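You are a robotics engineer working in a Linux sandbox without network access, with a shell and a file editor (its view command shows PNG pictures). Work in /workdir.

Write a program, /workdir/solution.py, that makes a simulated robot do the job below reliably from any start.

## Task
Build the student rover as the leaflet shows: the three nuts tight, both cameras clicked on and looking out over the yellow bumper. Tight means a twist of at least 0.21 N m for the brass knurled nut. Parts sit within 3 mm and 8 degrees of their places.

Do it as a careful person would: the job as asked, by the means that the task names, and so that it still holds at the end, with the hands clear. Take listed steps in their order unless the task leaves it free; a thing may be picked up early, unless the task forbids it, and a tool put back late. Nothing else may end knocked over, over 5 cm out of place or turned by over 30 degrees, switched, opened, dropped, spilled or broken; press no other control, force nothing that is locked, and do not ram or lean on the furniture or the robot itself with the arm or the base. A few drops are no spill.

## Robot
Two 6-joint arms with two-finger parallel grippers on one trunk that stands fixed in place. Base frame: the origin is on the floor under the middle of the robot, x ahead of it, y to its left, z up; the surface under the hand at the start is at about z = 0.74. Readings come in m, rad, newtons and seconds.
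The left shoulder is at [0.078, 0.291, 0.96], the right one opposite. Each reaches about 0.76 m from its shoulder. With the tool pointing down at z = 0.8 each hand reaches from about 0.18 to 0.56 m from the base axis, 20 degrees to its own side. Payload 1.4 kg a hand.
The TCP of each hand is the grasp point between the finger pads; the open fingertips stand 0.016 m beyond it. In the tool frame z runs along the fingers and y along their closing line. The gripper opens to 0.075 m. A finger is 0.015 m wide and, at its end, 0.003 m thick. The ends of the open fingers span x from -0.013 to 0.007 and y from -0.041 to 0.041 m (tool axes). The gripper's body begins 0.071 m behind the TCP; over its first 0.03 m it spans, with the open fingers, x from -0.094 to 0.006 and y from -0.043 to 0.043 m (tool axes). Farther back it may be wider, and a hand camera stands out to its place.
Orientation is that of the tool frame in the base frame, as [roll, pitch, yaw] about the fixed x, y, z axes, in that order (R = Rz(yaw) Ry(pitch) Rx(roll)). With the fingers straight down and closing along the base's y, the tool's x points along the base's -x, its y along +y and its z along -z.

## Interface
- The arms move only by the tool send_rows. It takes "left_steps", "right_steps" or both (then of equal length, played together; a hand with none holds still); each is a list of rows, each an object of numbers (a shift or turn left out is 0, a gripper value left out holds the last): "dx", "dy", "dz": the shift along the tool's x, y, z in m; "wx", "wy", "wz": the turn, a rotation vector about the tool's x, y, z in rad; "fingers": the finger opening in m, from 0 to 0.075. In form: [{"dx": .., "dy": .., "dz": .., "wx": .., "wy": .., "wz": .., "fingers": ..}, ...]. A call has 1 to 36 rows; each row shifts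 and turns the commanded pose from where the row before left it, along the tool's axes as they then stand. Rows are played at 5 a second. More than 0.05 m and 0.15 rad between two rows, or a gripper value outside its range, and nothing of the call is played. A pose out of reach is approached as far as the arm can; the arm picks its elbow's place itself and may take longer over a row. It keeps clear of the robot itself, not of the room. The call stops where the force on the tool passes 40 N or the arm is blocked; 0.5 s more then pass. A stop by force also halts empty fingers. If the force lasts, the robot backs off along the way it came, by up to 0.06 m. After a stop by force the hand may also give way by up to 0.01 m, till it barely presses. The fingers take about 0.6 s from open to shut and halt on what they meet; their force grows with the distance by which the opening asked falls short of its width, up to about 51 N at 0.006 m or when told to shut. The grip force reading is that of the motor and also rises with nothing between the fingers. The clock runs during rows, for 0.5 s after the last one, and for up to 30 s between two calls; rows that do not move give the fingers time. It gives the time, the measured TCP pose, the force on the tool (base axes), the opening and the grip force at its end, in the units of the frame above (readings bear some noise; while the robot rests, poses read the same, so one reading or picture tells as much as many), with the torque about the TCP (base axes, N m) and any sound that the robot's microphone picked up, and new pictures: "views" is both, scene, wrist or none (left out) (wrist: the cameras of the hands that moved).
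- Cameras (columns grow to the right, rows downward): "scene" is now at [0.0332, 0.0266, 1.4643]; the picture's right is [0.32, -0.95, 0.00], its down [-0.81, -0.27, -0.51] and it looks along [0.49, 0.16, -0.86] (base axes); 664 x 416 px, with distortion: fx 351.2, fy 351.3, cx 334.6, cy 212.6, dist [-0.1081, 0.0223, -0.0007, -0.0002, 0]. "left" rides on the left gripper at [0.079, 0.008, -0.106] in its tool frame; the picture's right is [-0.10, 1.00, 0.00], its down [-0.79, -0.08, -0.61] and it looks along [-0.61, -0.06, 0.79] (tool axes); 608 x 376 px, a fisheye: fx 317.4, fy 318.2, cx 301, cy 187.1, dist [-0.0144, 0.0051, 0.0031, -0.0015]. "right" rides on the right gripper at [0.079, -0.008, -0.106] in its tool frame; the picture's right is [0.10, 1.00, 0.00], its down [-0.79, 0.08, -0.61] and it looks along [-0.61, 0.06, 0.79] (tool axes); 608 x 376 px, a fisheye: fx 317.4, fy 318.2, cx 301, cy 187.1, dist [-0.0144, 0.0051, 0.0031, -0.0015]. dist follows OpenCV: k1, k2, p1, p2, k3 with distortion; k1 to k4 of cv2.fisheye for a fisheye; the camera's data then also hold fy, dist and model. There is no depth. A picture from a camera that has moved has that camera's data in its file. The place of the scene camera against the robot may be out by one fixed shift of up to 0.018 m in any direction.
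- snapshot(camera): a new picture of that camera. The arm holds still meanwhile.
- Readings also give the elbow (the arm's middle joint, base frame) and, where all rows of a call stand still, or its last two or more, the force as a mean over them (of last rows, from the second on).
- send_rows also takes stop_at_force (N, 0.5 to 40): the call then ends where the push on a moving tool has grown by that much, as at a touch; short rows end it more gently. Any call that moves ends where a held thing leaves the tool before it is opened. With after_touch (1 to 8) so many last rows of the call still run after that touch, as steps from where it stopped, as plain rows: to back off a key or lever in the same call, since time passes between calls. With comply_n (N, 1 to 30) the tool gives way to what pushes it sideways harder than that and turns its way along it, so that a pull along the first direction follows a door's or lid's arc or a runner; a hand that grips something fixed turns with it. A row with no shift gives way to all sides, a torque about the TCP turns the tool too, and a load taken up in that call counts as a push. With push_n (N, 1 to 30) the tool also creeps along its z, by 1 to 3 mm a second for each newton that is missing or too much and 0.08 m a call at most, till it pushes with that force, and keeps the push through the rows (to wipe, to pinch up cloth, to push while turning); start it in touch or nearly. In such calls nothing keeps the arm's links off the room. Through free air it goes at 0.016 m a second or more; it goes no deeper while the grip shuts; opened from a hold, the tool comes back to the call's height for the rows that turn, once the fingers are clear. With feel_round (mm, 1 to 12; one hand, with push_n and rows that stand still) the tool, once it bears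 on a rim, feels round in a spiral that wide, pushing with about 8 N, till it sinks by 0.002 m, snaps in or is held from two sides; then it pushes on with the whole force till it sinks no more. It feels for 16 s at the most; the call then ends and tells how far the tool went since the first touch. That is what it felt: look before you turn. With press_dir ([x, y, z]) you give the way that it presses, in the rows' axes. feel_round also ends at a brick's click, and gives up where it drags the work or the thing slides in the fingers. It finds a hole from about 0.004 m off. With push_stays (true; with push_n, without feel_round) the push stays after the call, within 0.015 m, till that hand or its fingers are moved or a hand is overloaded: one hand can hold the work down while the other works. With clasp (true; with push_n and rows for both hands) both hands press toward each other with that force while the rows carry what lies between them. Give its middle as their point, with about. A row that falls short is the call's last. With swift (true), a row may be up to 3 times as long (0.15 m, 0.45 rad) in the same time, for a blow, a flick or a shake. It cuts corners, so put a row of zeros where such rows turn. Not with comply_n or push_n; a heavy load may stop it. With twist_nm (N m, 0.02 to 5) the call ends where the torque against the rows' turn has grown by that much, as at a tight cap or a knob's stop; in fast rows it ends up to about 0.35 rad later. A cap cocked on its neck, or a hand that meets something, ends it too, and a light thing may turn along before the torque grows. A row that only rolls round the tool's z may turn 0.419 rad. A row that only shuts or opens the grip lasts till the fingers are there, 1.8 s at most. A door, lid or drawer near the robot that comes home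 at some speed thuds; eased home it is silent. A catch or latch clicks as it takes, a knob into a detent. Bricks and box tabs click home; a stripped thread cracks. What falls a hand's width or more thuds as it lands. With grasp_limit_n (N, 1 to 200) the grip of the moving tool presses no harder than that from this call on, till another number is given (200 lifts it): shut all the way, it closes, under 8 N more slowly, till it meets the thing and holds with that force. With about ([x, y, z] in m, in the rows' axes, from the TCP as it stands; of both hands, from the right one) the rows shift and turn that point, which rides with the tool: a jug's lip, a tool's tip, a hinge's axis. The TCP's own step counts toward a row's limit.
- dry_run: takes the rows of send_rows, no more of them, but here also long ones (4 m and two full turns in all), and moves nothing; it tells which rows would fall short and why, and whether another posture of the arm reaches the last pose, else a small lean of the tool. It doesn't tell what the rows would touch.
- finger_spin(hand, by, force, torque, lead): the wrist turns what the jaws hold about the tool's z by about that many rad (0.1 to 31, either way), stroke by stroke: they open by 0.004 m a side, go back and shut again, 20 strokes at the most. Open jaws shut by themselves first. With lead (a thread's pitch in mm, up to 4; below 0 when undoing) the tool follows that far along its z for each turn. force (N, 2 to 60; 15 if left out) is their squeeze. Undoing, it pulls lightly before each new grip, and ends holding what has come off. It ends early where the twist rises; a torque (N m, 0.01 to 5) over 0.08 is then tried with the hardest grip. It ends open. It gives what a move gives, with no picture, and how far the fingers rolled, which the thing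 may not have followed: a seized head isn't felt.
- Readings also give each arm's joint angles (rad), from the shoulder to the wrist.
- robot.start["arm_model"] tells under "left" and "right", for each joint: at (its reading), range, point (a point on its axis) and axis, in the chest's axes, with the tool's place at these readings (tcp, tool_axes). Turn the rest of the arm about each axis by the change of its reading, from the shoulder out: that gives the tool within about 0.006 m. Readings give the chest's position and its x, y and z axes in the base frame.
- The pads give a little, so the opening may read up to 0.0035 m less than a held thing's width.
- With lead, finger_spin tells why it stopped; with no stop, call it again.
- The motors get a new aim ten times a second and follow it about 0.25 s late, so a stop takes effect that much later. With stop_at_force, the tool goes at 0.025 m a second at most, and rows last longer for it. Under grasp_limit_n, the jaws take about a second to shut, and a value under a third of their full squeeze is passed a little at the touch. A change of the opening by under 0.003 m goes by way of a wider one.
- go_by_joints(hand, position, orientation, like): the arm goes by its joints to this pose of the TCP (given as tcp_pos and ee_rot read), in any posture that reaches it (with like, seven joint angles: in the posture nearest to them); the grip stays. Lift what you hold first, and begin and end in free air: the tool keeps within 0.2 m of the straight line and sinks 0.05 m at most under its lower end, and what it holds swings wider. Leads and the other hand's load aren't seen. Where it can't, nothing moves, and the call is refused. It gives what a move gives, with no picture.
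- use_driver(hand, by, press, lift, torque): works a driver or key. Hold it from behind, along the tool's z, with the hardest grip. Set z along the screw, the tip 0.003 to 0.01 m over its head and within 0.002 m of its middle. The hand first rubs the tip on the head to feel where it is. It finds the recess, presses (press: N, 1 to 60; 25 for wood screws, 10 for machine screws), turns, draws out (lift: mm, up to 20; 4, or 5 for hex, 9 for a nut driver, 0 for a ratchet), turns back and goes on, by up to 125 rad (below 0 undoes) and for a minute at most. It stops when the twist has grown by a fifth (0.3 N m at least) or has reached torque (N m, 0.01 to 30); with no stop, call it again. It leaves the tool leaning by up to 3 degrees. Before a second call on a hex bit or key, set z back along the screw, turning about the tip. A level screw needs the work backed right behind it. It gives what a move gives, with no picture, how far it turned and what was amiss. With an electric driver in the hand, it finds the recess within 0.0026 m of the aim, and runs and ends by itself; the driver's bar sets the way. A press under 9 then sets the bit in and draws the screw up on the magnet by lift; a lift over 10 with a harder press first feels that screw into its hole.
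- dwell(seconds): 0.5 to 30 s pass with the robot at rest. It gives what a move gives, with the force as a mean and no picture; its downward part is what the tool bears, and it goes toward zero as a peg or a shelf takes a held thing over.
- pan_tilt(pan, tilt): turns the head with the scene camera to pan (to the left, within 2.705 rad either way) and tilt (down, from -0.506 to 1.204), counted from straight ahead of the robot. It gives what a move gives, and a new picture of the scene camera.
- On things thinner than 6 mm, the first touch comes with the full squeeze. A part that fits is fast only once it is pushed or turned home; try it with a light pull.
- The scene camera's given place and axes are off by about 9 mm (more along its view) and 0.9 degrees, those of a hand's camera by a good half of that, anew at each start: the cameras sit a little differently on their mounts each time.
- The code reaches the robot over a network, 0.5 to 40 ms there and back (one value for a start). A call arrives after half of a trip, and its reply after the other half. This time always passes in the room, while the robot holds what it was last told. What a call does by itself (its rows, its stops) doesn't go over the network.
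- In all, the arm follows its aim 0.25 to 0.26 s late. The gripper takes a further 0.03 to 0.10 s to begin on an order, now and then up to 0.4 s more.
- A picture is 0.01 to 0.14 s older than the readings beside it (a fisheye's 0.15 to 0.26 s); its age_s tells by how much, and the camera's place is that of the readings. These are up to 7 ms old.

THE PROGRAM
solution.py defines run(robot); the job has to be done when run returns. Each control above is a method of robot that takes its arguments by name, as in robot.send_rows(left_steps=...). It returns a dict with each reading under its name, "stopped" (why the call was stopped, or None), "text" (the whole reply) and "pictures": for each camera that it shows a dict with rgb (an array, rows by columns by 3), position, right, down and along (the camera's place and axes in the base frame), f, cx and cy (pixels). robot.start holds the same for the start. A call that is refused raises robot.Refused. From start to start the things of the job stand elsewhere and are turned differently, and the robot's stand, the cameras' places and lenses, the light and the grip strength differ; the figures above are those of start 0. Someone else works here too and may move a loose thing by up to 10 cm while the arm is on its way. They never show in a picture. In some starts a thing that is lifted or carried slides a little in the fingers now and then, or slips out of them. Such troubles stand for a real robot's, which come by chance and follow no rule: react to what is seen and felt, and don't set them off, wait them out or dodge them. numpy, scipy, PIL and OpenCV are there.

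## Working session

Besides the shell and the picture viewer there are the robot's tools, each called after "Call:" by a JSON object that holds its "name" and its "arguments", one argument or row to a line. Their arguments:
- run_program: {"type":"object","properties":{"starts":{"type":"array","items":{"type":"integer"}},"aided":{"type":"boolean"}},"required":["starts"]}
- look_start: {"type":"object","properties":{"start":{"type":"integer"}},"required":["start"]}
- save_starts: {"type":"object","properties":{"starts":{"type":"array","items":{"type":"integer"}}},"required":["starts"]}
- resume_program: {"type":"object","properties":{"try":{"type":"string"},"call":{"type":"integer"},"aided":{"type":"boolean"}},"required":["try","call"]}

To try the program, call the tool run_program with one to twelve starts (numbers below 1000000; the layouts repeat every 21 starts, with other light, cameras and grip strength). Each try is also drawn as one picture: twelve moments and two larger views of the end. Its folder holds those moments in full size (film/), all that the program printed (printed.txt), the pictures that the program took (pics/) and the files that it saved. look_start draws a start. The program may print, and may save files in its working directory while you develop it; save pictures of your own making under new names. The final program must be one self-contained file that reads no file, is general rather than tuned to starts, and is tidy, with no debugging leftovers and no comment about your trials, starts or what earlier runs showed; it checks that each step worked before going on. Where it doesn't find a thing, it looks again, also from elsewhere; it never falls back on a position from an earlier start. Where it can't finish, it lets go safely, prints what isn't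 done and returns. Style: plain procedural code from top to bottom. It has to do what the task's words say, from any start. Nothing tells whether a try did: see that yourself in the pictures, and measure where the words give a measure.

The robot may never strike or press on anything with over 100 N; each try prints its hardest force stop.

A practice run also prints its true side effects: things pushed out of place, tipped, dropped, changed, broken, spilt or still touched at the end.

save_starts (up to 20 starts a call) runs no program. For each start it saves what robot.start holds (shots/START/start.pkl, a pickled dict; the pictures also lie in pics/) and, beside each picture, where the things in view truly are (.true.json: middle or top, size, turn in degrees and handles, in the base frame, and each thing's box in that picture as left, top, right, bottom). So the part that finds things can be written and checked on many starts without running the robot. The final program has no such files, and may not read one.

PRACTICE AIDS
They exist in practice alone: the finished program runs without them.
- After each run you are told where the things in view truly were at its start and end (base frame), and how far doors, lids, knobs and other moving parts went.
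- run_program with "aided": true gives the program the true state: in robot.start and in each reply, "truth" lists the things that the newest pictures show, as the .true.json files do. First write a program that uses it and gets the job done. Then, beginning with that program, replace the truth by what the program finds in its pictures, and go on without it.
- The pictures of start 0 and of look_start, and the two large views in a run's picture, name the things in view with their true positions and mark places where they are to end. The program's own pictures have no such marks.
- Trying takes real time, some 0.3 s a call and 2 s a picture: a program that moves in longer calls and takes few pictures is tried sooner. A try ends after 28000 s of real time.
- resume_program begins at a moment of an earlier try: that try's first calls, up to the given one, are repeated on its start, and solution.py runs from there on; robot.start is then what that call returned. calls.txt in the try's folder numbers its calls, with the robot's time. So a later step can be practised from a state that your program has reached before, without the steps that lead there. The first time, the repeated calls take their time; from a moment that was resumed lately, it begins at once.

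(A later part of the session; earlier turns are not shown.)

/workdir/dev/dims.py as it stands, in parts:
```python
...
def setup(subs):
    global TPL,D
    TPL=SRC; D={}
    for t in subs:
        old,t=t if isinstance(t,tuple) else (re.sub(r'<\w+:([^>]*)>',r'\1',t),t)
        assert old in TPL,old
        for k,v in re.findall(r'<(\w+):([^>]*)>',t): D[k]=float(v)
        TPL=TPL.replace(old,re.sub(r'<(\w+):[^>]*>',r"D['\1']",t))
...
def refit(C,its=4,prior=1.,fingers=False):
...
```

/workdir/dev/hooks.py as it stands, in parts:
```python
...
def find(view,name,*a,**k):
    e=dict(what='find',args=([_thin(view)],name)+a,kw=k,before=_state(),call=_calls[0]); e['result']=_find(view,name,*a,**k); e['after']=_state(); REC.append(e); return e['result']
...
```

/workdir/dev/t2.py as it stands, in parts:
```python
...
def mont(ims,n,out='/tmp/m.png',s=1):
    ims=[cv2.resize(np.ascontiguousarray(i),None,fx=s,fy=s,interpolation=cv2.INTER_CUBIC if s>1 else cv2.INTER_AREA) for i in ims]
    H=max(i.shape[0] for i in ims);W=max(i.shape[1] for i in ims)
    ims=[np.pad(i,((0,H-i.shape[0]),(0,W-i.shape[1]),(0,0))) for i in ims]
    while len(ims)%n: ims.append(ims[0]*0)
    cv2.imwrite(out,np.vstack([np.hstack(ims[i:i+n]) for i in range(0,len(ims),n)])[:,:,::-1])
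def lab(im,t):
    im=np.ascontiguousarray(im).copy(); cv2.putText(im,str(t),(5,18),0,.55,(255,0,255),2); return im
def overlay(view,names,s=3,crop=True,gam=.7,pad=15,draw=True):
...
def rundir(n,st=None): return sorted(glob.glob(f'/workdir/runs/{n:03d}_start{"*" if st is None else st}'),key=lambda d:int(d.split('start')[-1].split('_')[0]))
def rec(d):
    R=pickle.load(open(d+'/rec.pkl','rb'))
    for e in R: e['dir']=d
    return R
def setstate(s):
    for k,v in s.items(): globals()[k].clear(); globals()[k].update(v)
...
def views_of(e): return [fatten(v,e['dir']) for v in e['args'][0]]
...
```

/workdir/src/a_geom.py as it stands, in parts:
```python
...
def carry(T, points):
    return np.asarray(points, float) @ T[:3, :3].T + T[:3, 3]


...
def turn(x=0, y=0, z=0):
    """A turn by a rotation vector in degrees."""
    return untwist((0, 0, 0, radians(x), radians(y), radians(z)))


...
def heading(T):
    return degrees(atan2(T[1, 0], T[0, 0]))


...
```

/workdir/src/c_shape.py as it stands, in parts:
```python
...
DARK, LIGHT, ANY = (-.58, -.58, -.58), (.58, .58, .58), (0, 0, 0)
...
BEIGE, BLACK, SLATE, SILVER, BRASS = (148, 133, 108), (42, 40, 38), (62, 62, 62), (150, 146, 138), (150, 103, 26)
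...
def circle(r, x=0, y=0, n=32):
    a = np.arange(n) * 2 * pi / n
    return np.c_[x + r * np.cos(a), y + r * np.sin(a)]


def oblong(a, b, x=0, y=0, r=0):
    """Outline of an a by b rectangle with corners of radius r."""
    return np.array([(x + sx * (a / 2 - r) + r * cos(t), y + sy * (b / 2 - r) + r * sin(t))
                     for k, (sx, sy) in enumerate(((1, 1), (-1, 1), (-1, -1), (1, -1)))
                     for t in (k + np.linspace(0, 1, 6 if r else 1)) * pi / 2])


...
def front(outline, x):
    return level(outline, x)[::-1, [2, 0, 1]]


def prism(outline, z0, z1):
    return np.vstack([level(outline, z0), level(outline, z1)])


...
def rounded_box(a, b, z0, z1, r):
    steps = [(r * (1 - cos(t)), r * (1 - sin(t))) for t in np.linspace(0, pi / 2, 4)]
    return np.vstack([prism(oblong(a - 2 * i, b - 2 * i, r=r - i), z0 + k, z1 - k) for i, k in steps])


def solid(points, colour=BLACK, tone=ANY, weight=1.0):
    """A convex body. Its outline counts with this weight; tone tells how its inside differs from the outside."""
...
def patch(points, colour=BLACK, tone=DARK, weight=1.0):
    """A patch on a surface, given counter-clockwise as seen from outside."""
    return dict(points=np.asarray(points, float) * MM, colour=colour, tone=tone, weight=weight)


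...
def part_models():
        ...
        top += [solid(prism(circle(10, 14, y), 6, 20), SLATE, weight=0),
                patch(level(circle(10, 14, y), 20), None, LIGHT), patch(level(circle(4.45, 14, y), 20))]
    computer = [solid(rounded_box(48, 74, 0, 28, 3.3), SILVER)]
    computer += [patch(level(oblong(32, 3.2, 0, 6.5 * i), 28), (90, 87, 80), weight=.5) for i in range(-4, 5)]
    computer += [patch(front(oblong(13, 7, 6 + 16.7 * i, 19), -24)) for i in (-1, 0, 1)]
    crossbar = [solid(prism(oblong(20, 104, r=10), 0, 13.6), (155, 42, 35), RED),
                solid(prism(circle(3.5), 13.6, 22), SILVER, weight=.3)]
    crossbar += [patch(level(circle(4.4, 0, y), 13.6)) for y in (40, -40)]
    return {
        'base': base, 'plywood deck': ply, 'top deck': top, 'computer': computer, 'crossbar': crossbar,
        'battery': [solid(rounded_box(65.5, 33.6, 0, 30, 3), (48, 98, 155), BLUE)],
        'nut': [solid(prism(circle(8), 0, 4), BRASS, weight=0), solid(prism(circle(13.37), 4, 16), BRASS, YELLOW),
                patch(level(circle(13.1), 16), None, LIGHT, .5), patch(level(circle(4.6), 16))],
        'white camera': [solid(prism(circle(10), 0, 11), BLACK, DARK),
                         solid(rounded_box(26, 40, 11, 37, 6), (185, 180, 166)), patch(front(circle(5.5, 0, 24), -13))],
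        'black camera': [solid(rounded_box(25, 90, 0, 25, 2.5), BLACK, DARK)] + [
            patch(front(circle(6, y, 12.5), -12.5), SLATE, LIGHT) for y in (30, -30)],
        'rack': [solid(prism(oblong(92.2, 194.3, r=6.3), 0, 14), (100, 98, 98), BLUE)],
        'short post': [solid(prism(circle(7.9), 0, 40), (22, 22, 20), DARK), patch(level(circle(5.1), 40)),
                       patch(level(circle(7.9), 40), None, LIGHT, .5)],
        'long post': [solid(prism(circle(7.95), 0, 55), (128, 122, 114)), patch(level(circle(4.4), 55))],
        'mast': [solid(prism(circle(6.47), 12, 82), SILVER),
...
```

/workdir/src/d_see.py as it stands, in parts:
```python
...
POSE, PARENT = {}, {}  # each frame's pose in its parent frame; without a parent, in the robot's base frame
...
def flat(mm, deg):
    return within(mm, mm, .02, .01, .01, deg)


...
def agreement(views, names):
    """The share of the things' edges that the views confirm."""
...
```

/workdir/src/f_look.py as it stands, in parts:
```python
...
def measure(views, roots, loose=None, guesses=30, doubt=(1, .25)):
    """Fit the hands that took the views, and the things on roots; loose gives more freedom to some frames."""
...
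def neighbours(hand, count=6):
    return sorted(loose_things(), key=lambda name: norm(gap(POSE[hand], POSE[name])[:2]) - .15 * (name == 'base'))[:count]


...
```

```bash
cd /workdir; cat dev/hooks.py dev/x1.py dev/x2.py dev/x3.py dev/st.py dev/n.py dev/c.py dev/v.py dev/t2.py dev/dims.py; cat /tmp/a.py; ls runs | tail -30
```

```text
# ---- dev hooks
import pickle, time, traceback
REC=[]
def _state(): return dict(POSE=dict(POSE),PARENT=dict(PARENT),BIAS=dict(BIAS),DRIFT=dict(DRIFT),LIVE={k:v for k,v in LIVE.items() if k not in('robot','pictures','truth','arm_model')})
def _thin(v):
    d={k:x for k,x in v.items() if k not in('rgb','smooth')}; d['sum']=int(np.asarray(v['rgb'],np.int64).sum()); return d
def note(*a):
    s=' '.join(str(np.round(x,2)) if isinstance(x,(float,np.ndarray,np.floating)) else str(x) for x in a)
    REC.append(dict(what='note',text=s,t=LIVE.get('time_s'),call=_calls[0]))
_calls=[0]
_as_view=as_view
def as_view(p,c):
    v=_as_view(p,c); v['call']=_calls[0]; return v
class _Robot:
    def __init__(s,r): s._r=r; s.start=r.start; s.Refused=r.Refused
    def __getattr__(s,n):
        def f(**k):
            _calls[0]+=1; r=getattr(s._r,n)(**k)
            if n!='snapshot': REC.append(dict(what='call',name=n,call=_calls[0],opts={a:b for a,b in k.items() if 'steps' not in a},aim=dict(AIM),reply={a:b for a,b in r.items() if a!='pictures'}))
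            elif 'truth' in r: REC.append(dict(what='truth',truth=r['truth'],call=_calls[0]))
            return r
        return f
def _wrap(n,views=False):
    f=globals()[n]
    def g(*a,**k):
        e=dict(what=n,args=(([_thin(v) for v in a[0]],)+a[1:] if views else a),kw=k,before=_state(),call=_calls[0],t=LIVE.get('time_s'))
        try:
            e['result']=f(*a,**k); return e['result']
        finally:
            e['after']=_state(); REC.append(e)
    globals()[n]=g
_find=find
def find(view,name,*a,**k):
    e=dict(what='find',args=([_thin(view)],name)+a,kw=k,before=_state(),call=_calls[0]); e['result']=_find(view,name,*a,**k); e['after']=_state(); REC.append(e); return e['result']
_wrap('measure',True); _wrap('take_bearings'); _wrap('steer'); _wrap('trim')
_SAVE=('POSE','PARENT','BIAS','DRIFT','AIM','LEAD','KICK','SIGHTS')
def checkpoint(tag):
    import copy
    REC.append(dict(what='check',tag=tag,call=_calls[0],state=copy.deepcopy({k:globals()[k] for k in _SAVE}))); note('CHECK',tag,'cpu',round(time.process_time()),'real',round(time.time()-_t0))
def restore(robot,st):
    for k,v in st.items(): globals()[k].clear(); globals()[k].update(v)
    LIVE['robot']=robot; take_in(robot.start)
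def run(robot):
    global _t0
    _t0=time.time(); np.set_printoptions(suppress=True,linewidth=200,precision=2)
    try: experiment(_Robot(robot))
    except BaseException: note(traceback.format_exc()); print(traceback.format_exc()[-500:])
    checkpoint('end'); pickle.dump(REC,open('rec.pkl','wb'))
OBSERVE=False
def experiment(robot):
    survey(robot); checkpoint('survey')
    for name,seat in STEPS[:11]: install(name,seat)
OBSERVE=False
def experiment(robot):
    restore(robot,STATE); hand='left'; name='nut#0'; seat=shift(*RODS[2],162); width=.027
    grip=shift(z=11)@pointing(0,25)@shift(z=-10)
    starts=spins('nut',place(name)); _,i=easiest(hand,[T@grip for T in starts],.045,cKDTree(obstacles(hand,[name])),hand_points(.05))
    pick(hand,name,grip,width,starts[i]); checkpoint('picked')
    def tool(h,z,g=None): return standing(*(place('base')@seat)[:2,3],h,TABLE+.162+z*MM)@(inv(in_hand(hand,name)) if g is None else g)
    def off(): return gap(place('base')@seat,place(name))*np.repeat([1e3,57.3],3)
    travel('right', standing(*POSE['base'][:2, 3], 0, .97) @ shift(-110, -230) @ pointing(66, 40), rest=1); LIVE['watching'] = ['right']
    travel(hand,tool(0,23),rest=2); part=PARTS['nut']; goal=place('base')@seat
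    for count in range(7):
        look_at_load(hand, name, ['base'])
        touch = reach_for(hand, tool(0,9))
        down = np.eye(6)[1] * MM / (norm((goal[:3, 3] - FOOT[hand])[:2]) - .02)
        note('hover', count, off())
        if count == 0: steer(hand, [joints(hand) * (1 - s) + (touch - 6 * down) * s for s in eased(1)])
        if trim(hand, touch - 5 * down, place(name)[:3, 3], part['tolerance'], 3, .005) == 0 and count: break
        play(hand, [], rest=1)
    checkpoint('hover')
    start = joints(hand); start[1] = touch[1]
    steer(hand,[start + down * mm for mm in (-2, 0, 2,4,6)],free_air=False,rest=2)
    look_at_load(hand, name, ['base']); note('touch',off(),LIVE['text'])
    g=inv(in_hand(hand,name)); z=off()[2]
    def swing(a,b,z,**k): steer(hand,[reach_for(hand,tool(a+(b-a)*s,z,g)) for s in eased(abs(b-a)/7.5)],**k)
    swing(0,45,z-4,free_air=False,rest=2); look_at_load(hand, name, ['base']); note('back',off(),LIVE[hand+'_contact_force'],LIVE[hand+'_ft_torque'])
    for k in range(14):
        z=off()[2]
        swing(45,-75,z-(4 if k<2 else 1),free_air=False,rest=2); look_at_load(hand, name, ['base']); note('fwd',k,off(),heading(place(name)),LIVE[hand+'_contact_force'],LIVE[hand+'_ft_torque'],opening(hand)*1e3,[l for l in LIVE['text'].split('\n') if 'ound' in l])
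        z=off()[2]
        play(hand,[],fingers=.042,rest=2); attach(name,'base',seat@shift(z=z))
        swing(-75,45,z,rest=2); V=[snap(hand),snap('right')]; measure(V,['base'],{name:within(1,1,2,2,2,1)}); note('free',k,off(),agreement(V,[name]),gap(tool(45,off()[2],g),POSE[hand])*np.repeat([1e3,57.3],3))
        checkpoint(f'free{k}')
        z=off()[2]
        if z<-3 or norm(off()[:2])>4: break
        play(hand,[slack(hand)],fingers=0,rest=3); attach(name,None,tool(45,z,np.eye(4))); attach(name,'grip#left')
def experiment(robot):
    survey(robot); checkpoint('survey')
    for n in ('black camera','white camera','crossbar'):
        for h,p in ((-75,15),(-25,30),(25,25)):
            T=standing(*POSE[n][:2,3],0,.81)@pointing(h,p)
            if leeway(reach_for('left',T))>.05 and T[0,3]<.45:
                travel('left',T); v=snap('left'); measure([v],neighbours('left'),{n:flat(8,10)})
# st.py run start tag : embed a checkpoint in solution.py
import sys,glob,pickle,base64,zlib
d=sorted(glob.glob(f'/workdir/runs/{int(sys.argv[1]):03d}_start{sys.argv[2]}*'),key=len)[0]
e=[e for e in pickle.load(open(d+'/rec.pkl','rb')) if e['what']=='check' and e['tag']==sys.argv[3]][-1]
open('/workdir/solution.py','a').write(f"\nimport base64,zlib\nSTATE=pickle.loads(zlib.decompress(base64.b64decode({base64.b64encode(zlib.compress(pickle.dumps(e['state'])))!r})))\n_calls[0]={e['call']}\n")
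print(d,'call',e['call'])
exec(open('/workdir/dev/t2.py').read())
import re
n,st=int(sys.argv[1]),int(sys.argv[2]); a,b=(int(sys.argv[4]),int(sys.argv[5])) if len(sys.argv)>4 else (0,1e9)
for e in rec(rundir(n,st)[0]):
    if e['what']=='note' and re.search(sys.argv[3],e['text']) and a<=e['call']<=b: print(e['call'],re.sub(r'\[ ','[',re.sub(' +',' ',re.sub(r'\[[^\]]*\]',lambda m:re.sub(r'(\.\d)\d',r'\1',m.group(0)),e['text']))))
# c.py run start call0 call1 [hand]: per-call joint table
import sys; sys.argv[0]='n.py'
exec(open('/workdir/dev/t2.py').read())
n,st,a,b=map(int,sys.argv[1:5]); h=sys.argv[5] if len(sys.argv)>5 else 'left'; last=None
f=lambda x,d=0:' '.join(f'{v:5.{d}f}' for v in x)
for e in rec(rundir(n,st)[0]):
    if e['what']=='call' and h+'_tcp_pos' in e['reply']:
        LIVE.update(e['reply']); q=joints(h)
        if a<=e['call']<=b and last is not None: print(e['call'],'dq',f((q-last)*1e3),'|aim-q',f((e['aim'][h]-q)*1e3),'|z',f([LIVE[h+'_tcp_pos'][2]*1e3],1),'|F',f(LIVE[h+'_contact_force'],1),'|T',f(LIVE[h+'_ft_torque'],2),'w',f([opening(h)*1e3],1),LIVE['stopped'] or '')
        last=q
# v.py run start calls... : overlays of measure calls
exec(open('/workdir/dev/t2.py').read())
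import re
a=[x for x in sys.argv[1:] if '=' not in x]; o=dict(s=2,pad=110,n=4,draw=1,pre=0,gam=.7); o.update({x.split('=')[0]:eval(x.split('=')[1]) for x in sys.argv if '=' in x})
ims=[]; n,st=int(a[0]),int(a[1]); R=rec(rundir(n,st)[0])
if os.path.exists('/tmp/m.png'): os.remove('/tmp/m.png')
for c in a[2:]:
    if ':' in c: st,c=c.split(':'); R=rec(rundir(n,int(st))[0])
    e=[e for e in R if e['what']=='measure' and e['call']<=int(c)][-1]; setstate(e['before' if o['pre'] else 'after'])
    V=views_of(e); h=V[0]['frame'].split()[0]
    for k,v in enumerate(V):
        z=1 if k==0 else 2
        ims.append(lab(overlay(v,[n for r in e['args'][1] for n in things(r)],o['s']*z,carry(POSE[h],(0,0,.015)) if o['pad'] and h in POSE else False,pad=o['pad']/z,draw=o['draw'],gam=o['gam']),e['call']))
mont(ims,o['n'])
# offline tools on top of src/
import glob,pickle,time,json,sys,os
for _f in sorted(glob.glob('/workdir/src/*.py')): exec(compile(open(_f).read(),_f,'exec'))
np.set_printoptions(suppress=True,linewidth=200,precision=2)
def mont(ims,n,out='/tmp/m.png',s=1):
    ims=[cv2.resize(np.ascontiguousarray(i),None,fx=s,fy=s,interpolation=cv2.INTER_CUBIC if s>1 else cv2.INTER_AREA) for i in ims]
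    H=max(i.shape[0] for i in ims);W=max(i.shape[1] for i in ims)
    ims=[np.pad(i,((0,H-i.shape[0]),(0,W-i.shape[1]),(0,0))) for i in ims]
    while len(ims)%n: ims.append(ims[0]*0)
    cv2.imwrite(out,np.vstack([np.hstack(ims[i:i+n]) for i in range(0,len(ims),n)])[:,:,::-1])
def lab(im,t):
    im=np.ascontiguousarray(im).copy(); cv2.putText(im,str(t),(5,18),0,.55,(255,0,255),2); return im
def overlay(view,names,s=3,crop=True,gam=.7,pad=15,draw=True):
    im=cv2.resize((255*(view['rgb']/255.)**gam).astype(np.uint8),None,fx=s,fy=s,interpolation=cv2.INTER_CUBIC)
    E=edges(view,names)
    if E:
        w,c=match(view,E,2); k=(c*np.exp(-w**2/2)).argmax(1); w,c=w[range(len(k)),k],c[range(len(k)),k]
        if draw:
          for uv,ww,cc in zip(E['uv'],w,c):
            cv2.circle(im,tuple((((uv+.5)*s-.5)*16).round().astype(int)),12,(0,255,0) if cc>.2 and abs(ww)<.8 else (255,0,0),-1,cv2.LINE_AA,4)
    if crop is True and E:
        a=(np.maximum(E['uv'].min(0)-pad,0)*s).astype(int); b=((E['uv'].max(0)+pad)*s).astype(int); im=im[a[1]:b[1],a[0]:b[0]]
    elif crop is not False and crop is not True:
        uv=project(view,carry(inv(place(view['frame'])),crop)); a=(np.maximum(uv-pad,0)*s).astype(int); b=(np.maximum(uv+pad,5)*s).astype(int); im=im[a[1]:b[1],a[0]:b[0]]
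        if im.size==0: im=np.zeros((9,9,3),np.uint8)
    return im[::-1,::-1] if view['model']=='fisheye' else im
def scat(series,title='',W=300,H=260,xl=None,yl=None):
    im=np.full((H,W,3),255,np.uint8); al=np.vstack([np.c_[x,y] for x,y in series])
    xl=xl or (al[:,0].min(),al[:,0].max()); yl=yl or (al[:,1].min(),al[:,1].max())
    f=lambda x,y:(int(10+(x-xl[0])/(xl[1]-xl[0]+1e-9)*(W-20)),int(H-20-(y-yl[0])/(yl[1]-yl[0]+1e-9)*(H-40)))
    cv2.line(im,f(xl[0],0),f(xl[1],0),(180,)*3);cv2.line(im,f(0,yl[0]),f(0,yl[1]),(180,)*3)
    for (x,y),c in zip(series,[(255,0,0),(0,0,255),(0,160,0),(200,120,0),(160,0,160),(0,160,160)]*5):
        for a,b in zip(x,y): cv2.circle(im,f(a,b),2,c,-1)
    cv2.putText(im,f'{title} x{xl[0]:.3g}..{xl[1]:.3g} y{yl[0]:.3g}..{yl[1]:.3g}',(2,12),0,.4,(0,0,0)); im[:,-1]=0; im[-1]=0
    return im
def given(p): return pose(Rotation.from_matrix(np.array([p['right'],p['down'],p['along']]).T).as_matrix(),p['position'])
KIND={'round drive base':'base','blue battery pack':'battery','short black post':'short post','long silver post':'long post','plywood deck':'plywood deck','mini computer':'computer','black top deck':'top deck','mast rod':'mast','red crossbar':'crossbar','brass knurled nut':'nut'}
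def truth_poses(truth):
    return [(KIND.get(t['name'],t['name']),standing(*t['centre'][:2],t.get('yaw',-90)+90,t['foot_top_z'][0])@shift(-4.5 if 'deck' in t['name'] else 0)) for t in truth]
def rundir(n,st=None): return sorted(glob.glob(f'/workdir/runs/{n:03d}_start{"*" if st is None else st}'),key=lambda d:int(d.split('start')[-1].split('_')[0]))
def rec(d):
    R=pickle.load(open(d+'/rec.pkl','rb'))
    for e in R: e['dir']=d
    return R
def setstate(s):
    for k,v in s.items(): globals()[k].clear(); globals()[k].update(v)
def fatten(v,d):
    cam=v['frame'].split()[0]; fs=glob.glob(f'{d}/pics/*_{cam}.png'); off=_OFF.get(d,0)
    for f in sorted(fs,key=lambda f:abs(int(os.path.basename(f).split('_')[0])-v['call']-off)):
        im=cv2.imread(f)[...,::-1]
        if int(im.astype(np.int64).sum())==v['sum']:
            _OFF[d]=int(os.path.basename(f).split('_')[0])-v['call']; return as_view(dict(v,rgb=im),cam)
_OFF={}
def views_of(e): return [fatten(v,e['dir']) for v in e['args'][0]]
def notes(d,pat=''):
    for e in rec(d):
        if e['what']=='note' and pat in e['text']: print(e['call'],e['t'],e['text'])
def note(*a): print(*a)
U=np.array([1e3]*3+[57.3]*3)
if os.path.exists('/tmp/m.png') and 'n.py' not in sys.argv[0]: os.remove('/tmp/m.png')
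# dimension refit: subs = [(old text, template with {name:value})]
exec(open('/workdir/dev/t2.py').read())
import re
SRC=open('/workdir/src/c_shape.py').read().split('def skin')[0]
def setup(subs):
    global TPL,D
    TPL=SRC; D={}
    for t in subs:
        old,t=t if isinstance(t,tuple) else (re.sub(r'<\w+:([^>]*)>',r'\1',t),t)
        assert old in TPL,old
        for k,v in re.findall(r'<(\w+):([^>]*)>',t): D[k]=float(v)
        TPL=TPL.replace(old,re.sub(r'<(\w+):[^>]*>',r"D['\1']",t))
def build(D):
    g=dict(globals(),D=D); exec(TPL,g); return g['MODEL']
def cases(runs,want,every=1,f=None):
    out=[]
    for d in runs:
        last=None
        for e in rec(d):
            if e['what']=='measure' and want(e):
                if last is not None and last['call']==e['call']: out.pop()
                out.append(e); last=e
    out=out[::every]
    return [dict(V=views_of(e),st=e['after'],roots=list(e['args'][1]),call=e['call'],dir=e['dir']) for e in out]
def freedom(c):
    free={PARENT[v['frame']]:within(2,.5) for v in c['V']}
    for r in c['roots']:
        if PARENT.get(r) is None: free[r]=flat(3,2)
        elif PARENT[r].startswith('grip'): free[PARENT[r]]=within(1,.5,1,.7,1,.7)
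        for n in things(r):
            if n!=r and n not in free: free[n]=flat(.5,.5)
    return free
def refit(C,its=4,prior=1.,fingers=False):
    D0=dict(D); keys=list(D)
    for it in range(its):
        M0=build(D); Ms=[build({**D,k:D[k]+.2}) for k in keys]
        ch=[[k for k in M0 if any(a['points'].shape!=b['points'].shape or abs(np.sort(a['points'],0)-np.sort(b['points'],0)).max()>1e-9 for a,b in zip(M0[k],M[k]))] for M in Ms]
        H=np.eye(len(keys))/prior**2; b=H@np.array([D0[k]-D[k] for k in keys]); ag=[]
        for c in C:
            setstate(c['st']); MODEL.update(M0); names=sorted({n for r in c['roots'] for n in things(r)}); free=freedom(c)
            if fingers: h=PARENT[c['V'][0]['frame']]; names+=['finger+#'+h,'finger-#'+h]; free[c['V'][0]['frame']]=within(1,.4)
            if 'Lf' in D:
                for v in c['V']:
                    o=v.setdefault('o',dict(v)); v.update(lens(o,D))
            cen={f:POSE[f] for f in free}; POSE.update(c.get('P',{}))
            fit(c['V'],names,free,12 if it<2 else 0,cen); c['P']=dict(POSE); c['names']=names; ag.append(agreement(c['V'],names))
            Js,rs,ws=[],[],[]
            for v in c['V']:
                MODEL.update(M0); E=edges(v,names)
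                if not E: continue
                w,cl=match(v,E,3); blur=np.hypot(.6,.2e-3*v['f']/norm(E['X'],axis=1)); sc=cl*np.exp(-.5*(w/blur[:,None]/(2 if it<2 else 1.3))**2); k=sc.argmax(1); w=w[range(len(k)),k]; sc=sc.max(1)
                Jd=np.zeros((len(w),len(keys))); hid=globals()['hidden']; globals()['hidden']=lambda v,X,*a:np.zeros(len(X),bool)
                for j,M in enumerate(Ms):
                    nn=[n for n in names if kind_of(n) in ch[j]]; m=np.isin(E['owner'],nn)
                    if not m.any(): continue
                    MODEL.update(M); F=edges(v,nn)
                    if not F: continue
                    d,i=cKDTree(np.c_[F['uv'],F['normal']*8,F['tone']*5]).query(np.c_[E['uv'],E['normal']*8,E['tone']*5][m])
                    Jd[m,j]=np.sum((F['uv'][i]-E['uv'][m])*(E['normal'][m]+F['normal'][i])/2,1)/.2*(d<3.5)
                globals()['hidden']=hid
                for j,k in enumerate(keys):
                    if k[0]=='L': Jd[:,j]=np.sum((project(dict(v,**lens(v['o'],{**D,k:D[k]+.2})),E['X'])-E['uv'])*E['normal'],1)/.2
                    if k=='bias':
                        a,b2=[cv2.remap(v['smooth'],np.float32(E['uv']+E['normal']*(w+s)[:,None])[None],None,1)[0].sum(1) for s in (-2,2)]
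                        Jd[:,j]=(a-b2)/(a+b2+1); w=w-Jd[:,j]*D[k]
                Js.append(np.c_[slopes(v,E,free),Jd]); rs.append(w); ws.append(sc*E['weight']*.3/blur**2)
            if not Js: continue
            J,r,w=np.vstack(Js),np.concatenate(rs),np.concatenate(ws); n=6*len(free); A=(J.T*w)@J; g=J.T@(w*r); I=block_diag(*free.values()); A[:n,:n]+=I
            g[:n]-=I@np.concatenate([twist(inv(cen[f])@POSE[f]) for f in free])
            K=A[n:,:n]@np.linalg.inv(A[:n,:n]); H+=A[n:,n:]-K@A[:n,n:]; b+=g[n:]-K@g[:n]
        x=np.linalg.solve(H,b)
        for k,s in zip(keys,x): D[k]+=1.2*s
        print(it,round(np.mean(ag),3),' '.join(f'{k}={D[k]:.2f}' for k in keys),flush=True)
    print('sd',' '.join(f'{k}={s:.2f}' for k,s in zip(keys,np.diag(np.linalg.inv(H))**.5)))
    MODEL.update(build(D))
def lens(o,D): return dict(f=o['f']+D['Lf'],fy=o['fy']+D['Lf']+D['La'],cx=o['cx']+D['Lx'],cy=o['cy']+D['Ly'],dist=np.array(o['dist'])+[D['Lk']*.01,0,0,0])
exec(open('/workdir/dev/t2.py').read())
ims=[]
for d in rundir(15):
    R=rec(d); print(d[-8:],np.round([e['result'] for e in R if e['what']=='take_bearings'],2),[e['text'] for e in R if e['what']=='note'])
    F=[e for e in R if e['what']=='find']; setstate(F[-1]['after']); v=views_of(F[-1])[0]
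    ims.append(lab(overlay(v,[n for r in loose_things() for n in things(r)],1.5,False,gam=1)[110:510,200:790],d[-2:]))
mont(ims,3)
004_start4
005_start4
006_start0
006_start1
006_start3
006_start6
007_start1
008_start1
008_start2
009_start1
009_start2
010_start0
010_start3
010_start5
011_start3
011_start6
012_start1
012_start2
012_start3
012_start6
013_start3
014_start3
015_start10
015_start11
015_start13
015_start18
015_start5
015_start7
015_start8
015_start9
```

```bash
cd /workdir; ls pics shots; ls runs/015_start5 runs/015_start5/pics; du -sh runs; df -h /workdir | tail -1
```

```text
pics:

shots:
0
1
10
11
12
13
14
15
16
17
18
19
2
20
21
22
3
4
42
5
6
7
8
9
runs/015_start5:
calls.txt
film
film.png
pics
printed.txt
rec.pkl
solution.py

runs/015_start5/pics:
000_left.json
000_left.png
000_right.json
000_right.png
000_scene.json
000_scene.png
004_left.json
004_left.png
009_right.json
009_right.png
010_scene.json
010_scene.png
014_left.json
014_left.png
017_left.json
017_left.png
021_left.json
021_left.png
024_left.json
024_left.png
030_right.json
030_right.png
034_right.json
034_right.png
038_right.json
038_right.png
045_left.json
045_left.png
048_left.json
048_left.png
052_left.json
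052_left.png
056_left.json
056_left.png
059_left.json
059_left.png
063_left.json
063_left.png
715M	runs
/dev/vda        252G  2.2G   79G   3% /
```

```bash
cd /workdir; sed -i "s/e\['result'\] for/e.get('result',0) for/; s/\[e\['text'\] for/[e['text'][-60:] for/" /tmp/a.py; python3 /tmp/a.py
```

```text
5_start5 [0.68 0.71 0.67 0.65 0.68 0.68 0.69] ['CHECK survey cpu 22 real 103', 'CHECK end cpu 23 real 130']
5_start7 [0.71 0.79 0.67 0.62 0.67 0.67 0.65] ['CHECK survey cpu 21 real 95', 'CHECK end cpu 22 real 126']
5_start8 [0.73 0.77 0.74 0.  ] ['ath>.Trouble: the left arm cannot reach [ 0.42 -0.03  0.9 ]\n', 'CHECK end cpu 17 real 68']
5_start9 [0.75 0.77 0.7  0.69 0.66 0.67 0.69] ['CHECK survey cpu 22 real 105', 'REFUSED', 'CHECK end cpu 24 real 147']
_start10 [0.65 0.59 0.68 0.  ] ['ath>.Trouble: the left arm cannot reach [ 0.39 -0.02  0.9 ]\n', 'CHECK end cpu 21 real 73']
_start11 [0.72 0.75 0.72 0.68 0.66 0.67 0.67] ['CHECK survey cpu 22 real 104', 'CHECK end cpu 23 real 133']
_start13 [0.74 0.77 0.69 0.  ] ['n_path>.Trouble: the left arm cannot reach [0.45 0.01 0.9 ]\n', 'CHECK end cpu 19 real 73']
_start18 [] [" found')\n<run_path>.Trouble: the white camera was not found\n", 'CHECK end cpu 15 real 44']
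```

View /tmp/m.png

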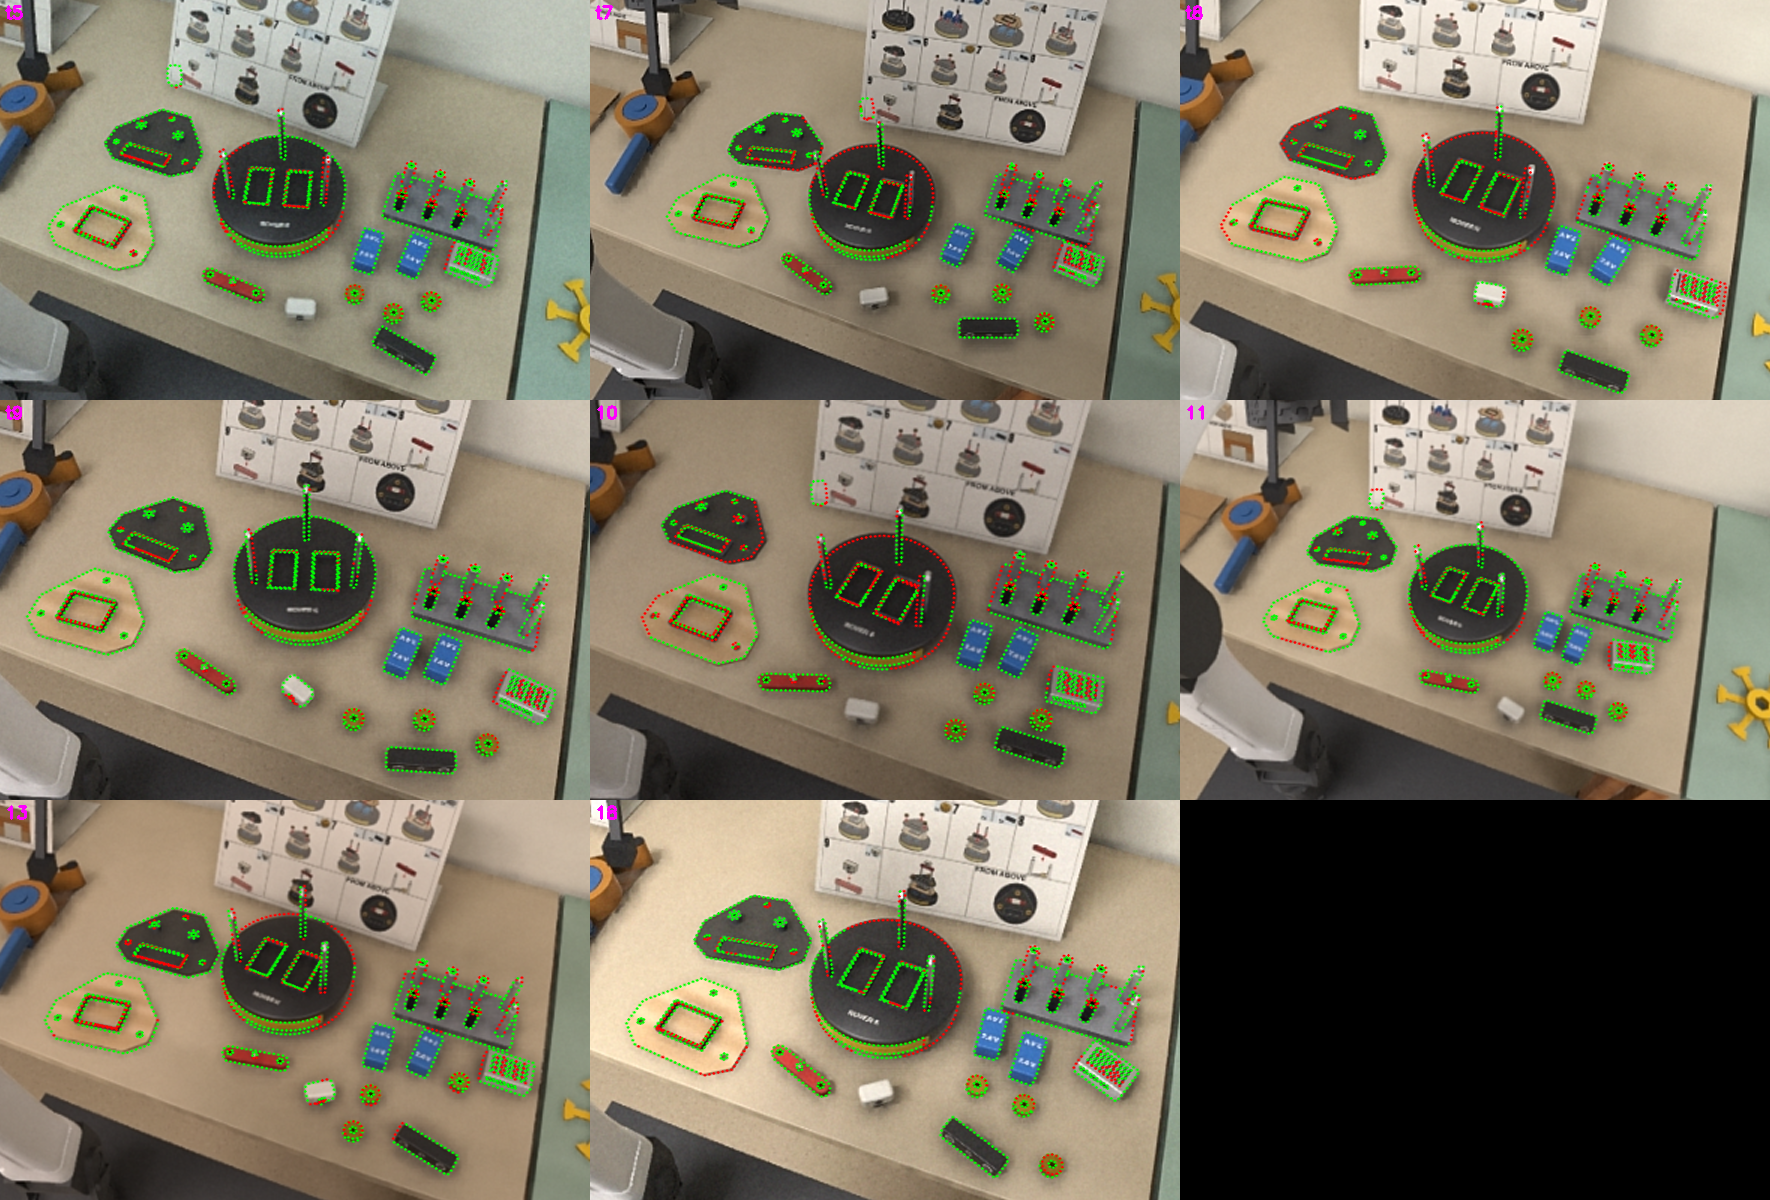

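```bash
cd /workdir; cat > /tmp/b.py <<'E'
exec(open('/workdir/dev/t2.py').read())
ims=[]
for st in (9,5):
    R=rec(rundir(15,st)[0]); c=[e['call'] for e in R if e['what']=='check'][0]
    for e in R:
        if e['what']=='measure' and e['call']>c:
            n=list(e['args'][2])[0]
            if st==5 and n!='crossbar': continue
            if st==9 and n=='crossbar': continue
            setstate(e['after']); v=views_of(e)[0]
            ims.append(lab(overlay(v,[n],2.5,carry(POSE[n],(0,0,.015)),pad=100),f'{st} {e["call"]}'))
mont(ims,3)
E
python3 /tmp/b.py
```

```text
(no output)
```

View /tmp/m.png

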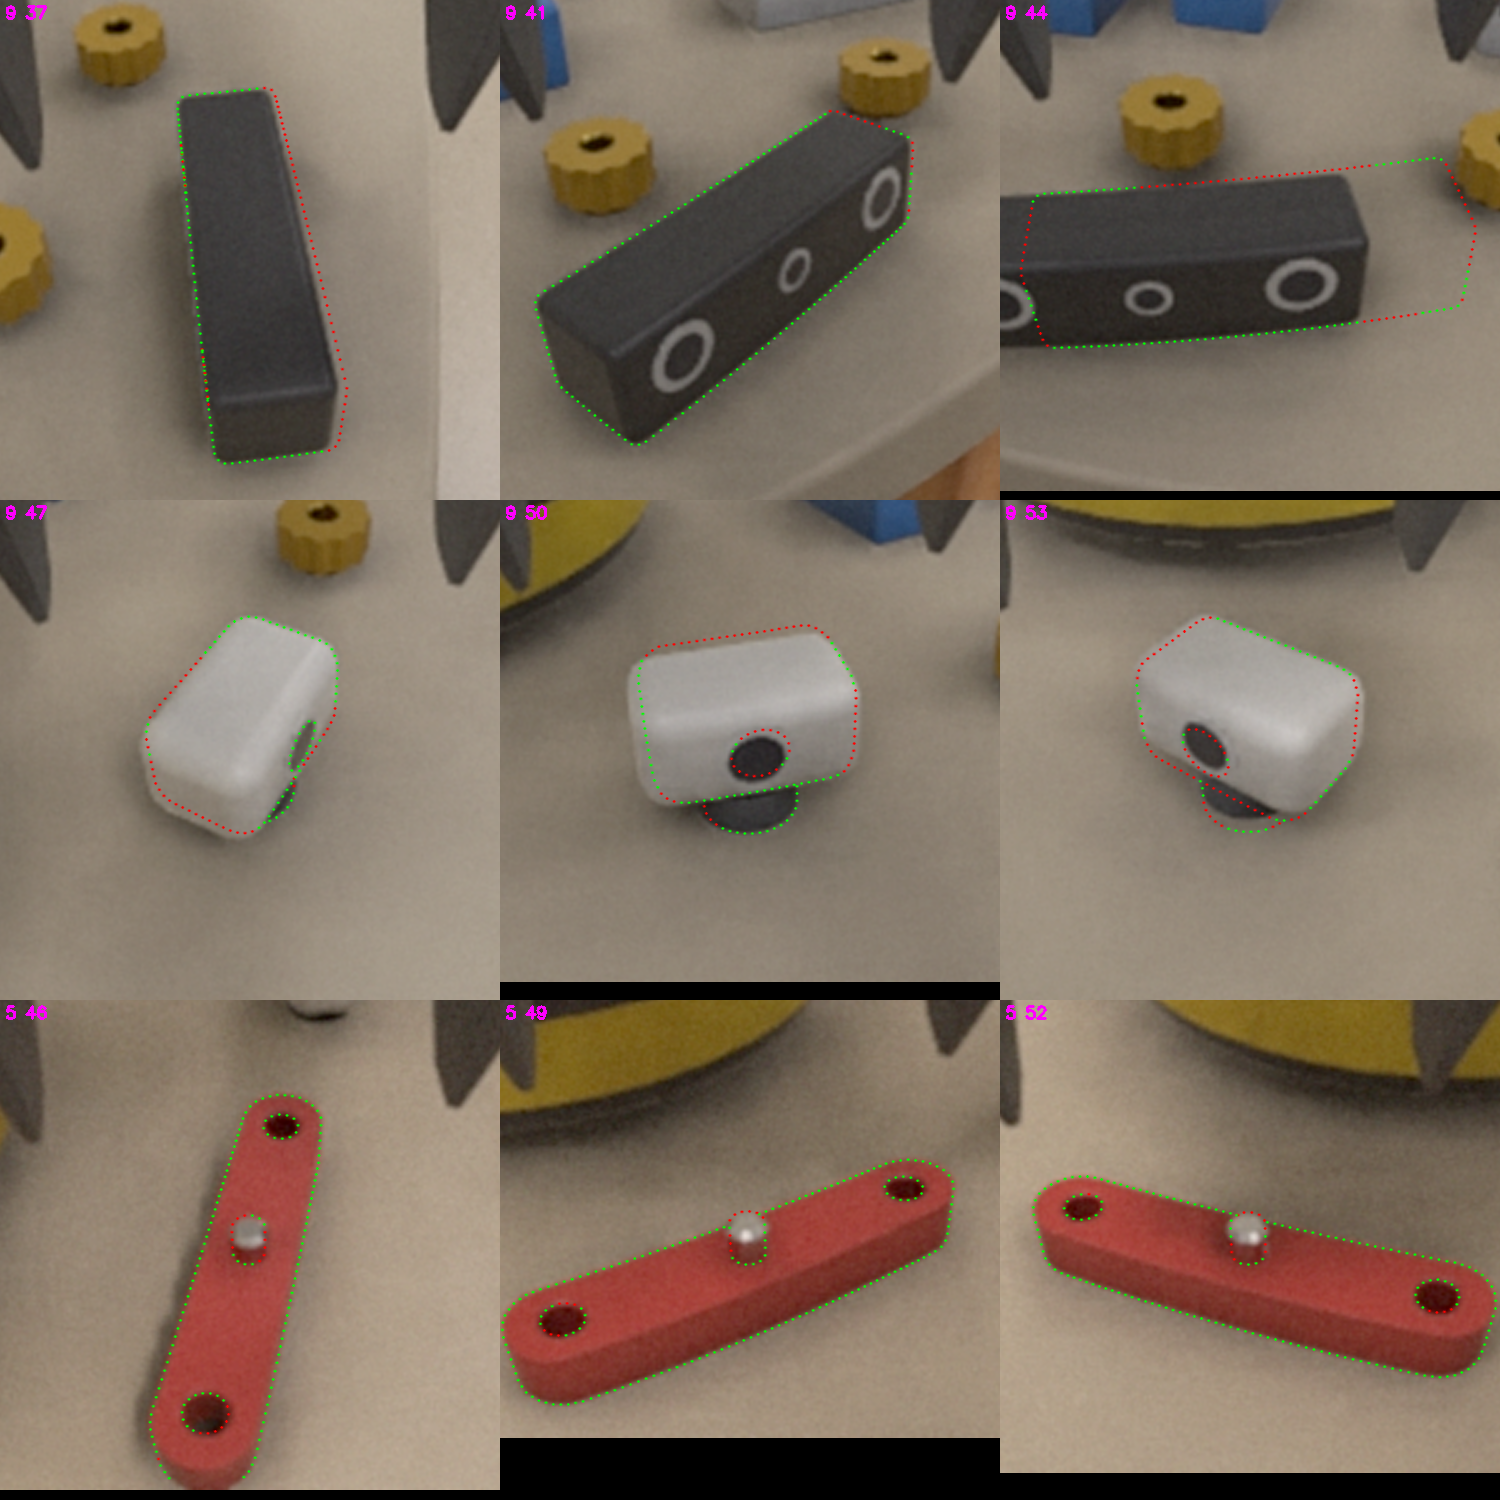

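```bash
cd /workdir; python3 - <<'E'
s=open('src/c_shape.py').read()
old=s[s.index("        'white camera': ["):s.index("        'rack':")]
new="""        'white camera': [solid(prism(circle(10), 0, 10), BLACK, DARK),
                         solid(rounded_box(26, 42, 10, 34, 5), (185, 180, 166)), patch(front(circle(5, 0, 22), -13))],
        'black camera': stereo,
"""
s=s.replace(old,new)
s=s.replace("    return {\n        'base'","""    stereo = [solid(rounded_box(24, 88, 0, 26, 2), BLACK, DARK)]
    for y, outer, inner in ((-30, 7, 5), (0, 4.5, 3), (30, 7, 5)):
        stereo += [patch(front(circle(outer, y, 13), -12), SLATE, LIGHT), patch(front(circle(inner, y, 13), -12))]
    return {
        'base'""")
open('src/c_shape.py','w').write(s)
E
cat > /tmp/c.py <<'E'
exec(open('/workdir/dev/dims.py').read())
setup(["rounded_box(<ba:24>, <bb:88>, 0, <bh:26>, <br:2>), BLACK",
 ("((-30, 7, 5), (0, 4.5, 3), (30, 7, 5))","((-<ly:30>, <lo:7>, <li:5>), (<my:0>, <mo:4.5>, <mi:3>), (<ly:30>, <lo:7>, <li:5>))"),
 ("y, 13), -12)","y, <lz:13>), -<ba:24>/2)"),
 "prism(circle(<wf:10>), 0, 10), BLACK", "rounded_box(<wa:26>, <wb:42>, <w0:10>, <w1:34>, <wr:5>)",("circle(5, 0, 22), -13)","circle(<wl:5>, 0, <wz:22>), -<wa:26>/2)"),
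 "oblong(<ca:20>, <cb:104>, r=10), 0, <ch:13.6>)", "circle(<cr:4.4>, 0, y), <ch:13.6>)"])
C=[]
for st in (5,7,9,11):
    R=rec(rundir(15,st)[0]); ck=[e for e in R if e['what']=='check'][0]
    F=[e for e in R if e['what']=='find'][-1]; sv=views_of(F)[0]; setstate(ck['state'])
    for n in ('black camera','white camera'):
        ok=find(sv,n,np.array([(.33,y) for y in (-.1,.1,.3)]),.11); print(st,n,ok,POSE[n][:2,3],heading(POSE[n]),agreement([sv],[n]))
        if abs(heading(POSE[n]))>90: POSE[n]=POSE[n]@turn(z=180)
    P={n:POSE[n] for n in ('black camera','white camera')}
    for e in R:
        if e['what']=='measure' and e['call']>ck['call']:
            setstate(e['before']); POSE.update(P); V=views_of(e); roots=neighbours('left',8)
            measure(V,roots,{n:flat(3,4) for n in P}); 
            print([round(agreement(V,[n]),2) for n in P],end=' ')
            C.append(dict(V=V,st=dict(POSE=dict(POSE),PARENT=dict(PARENT)),roots=roots,call=e['call']))
refit(C,5,2.)
ims=[]
for c in C[::2]:
    POSE.update(c['P']); ims.append(overlay(c['V'][0],['black camera','white camera','crossbar'],1,False))
mont(ims[:12],3)
E
python3 /tmp/c.py
```

```text
5 black camera True [ 0.29 -0.05] 167.6693976922984 0.8815743974416191
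5 white camera True [0.3  0.11] -167.16056756718973 0.6317798540968083
[np.float64(0.61), 0.0] [np.float64(0.48), np.float64(0.61)] [np.float64(0.17), np.float64(0.2)] [np.float64(0.53), np.float64(0.63)] [np.float64(0.58), np.float64(0.66)] [0.0, np.float64(0.6)] 7 black camera True [ 0.31 -0.02] -161.83797992408282 0.8494381925567658
7 white camera False [0.68 0.31] -69.12967808066635 0.24648519032228933
[np.float64(0.85), 0.0] [np.float64(0.51), 0.0] [np.float64(0.52), np.float64(0.0)] [np.float64(0.74), 0.0] [np.float64(0.73), 0.0] [0.0, np.float64(0.23)] 9 black camera True [ 0.29 -0.03] -164.58917547579375 0.8718707719468094
9 white camera True [0.32 0.16] -13.386158244688417 0.5248881664995355
[np.float64(0.81), 0.0] [np.float64(0.5), np.float64(0.39)] [np.float64(0.24), np.float64(0.11)] [np.float64(0.69), np.float64(0.66)] [np.float64(0.77), np.float64(0.56)] [0.0, np.float64(0.59)] [np.float64(0.77), np.float64(0.68)] [np.float64(0.73), np.float64(0.69)] [0.0, np.float64(0.55)] 11 black camera True [ 0.31 -0.01] -179.52768597622935 0.8626161812648464
11 white camera True [0.28 0.08] -11.948610773141374 0.5384530027482965
[np.float64(0.39), 0.0] [np.float64(0.42), np.float64(0.7)] [np.float64(0.5), np.float64(0.63)] [np.float64(0.57), np.float64(0.65)] [np.float64(0.53), np.float64(0.67)] [np.float64(0.67), np.float64(0.49)] 0 0.609 ba=23.48 bb=87.91 bh=25.65 br=2.44 ly=30.04 lo=7.01 li=4.59 my=-0.00 mo=4.56 mi=2.29 lz=14.60 wf=10.73 wa=25.73 wb=43.00 w0=10.32 w1=34.14 wr=5.51 wl=5.37 wz=21.84 ca=20.12 cb=103.93 ch=13.44 cr=4.59
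1 0.643 ba=23.61 bb=88.01 bh=25.77 br=2.73 ly=30.23 lo=7.18 li=4.94 my=-0.03 mo=4.73 mi=3.05 lz=15.49 wf=10.90 wa=26.25 wb=44.36 w0=9.88 w1=34.26 wr=6.51 wl=5.63 wz=21.76 ca=20.11 cb=103.94 ch=13.46 cr=4.57
2 0.651 ba=23.67 bb=88.02 bh=25.94 br=2.94 ly=30.20 lo=7.15 li=4.94 my=-0.06 mo=4.74 mi=3.08 lz=15.59 wf=10.87 wa=26.30 wb=44.32 w0=9.91 w1=34.29 wr=6.53 wl=5.64 wz=21.83 ca=20.12 cb=103.96 ch=13.45 cr=4.58
3 0.651 ba=23.69 bb=88.03 bh=25.98 br=3.01 ly=30.19 lo=7.15 li=4.94 my=-0.06 mo=4.73 mi=3.09 lz=15.63 wf=10.88 wa=26.31 wb=44.33 w0=9.90 w1=34.29 wr=6.54 wl=5.65 wz=21.84 ca=20.11 cb=103.96 ch=13.45 cr=4.58
4 0.651 ba=23.71 bb=88.04 bh=26.02 br=3.05 ly=30.18 lo=7.15 li=4.94 my=-0.06 mo=4.73 mi=3.09 lz=15.66 wf=10.87 wa=26.30 wb=44.33 w0=9.91 w1=34.30 wr=6.53 wl=5.65 wz=21.84 ca=20.11 cb=103.96 ch=13.46 cr=4.58
sd ba=0.08 bb=0.16 bh=0.09 br=0.10 ly=0.08 lo=0.05 li=0.06 my=0.10 mo=0.09 mi=0.11 lz=0.09 wf=0.14 wa=0.16 wb=0.20 w0=0.21 w1=0.17 wr=0.24 wl=0.07 wz=0.20 ca=0.09 cb=0.13 ch=0.09 cr=0.05
```

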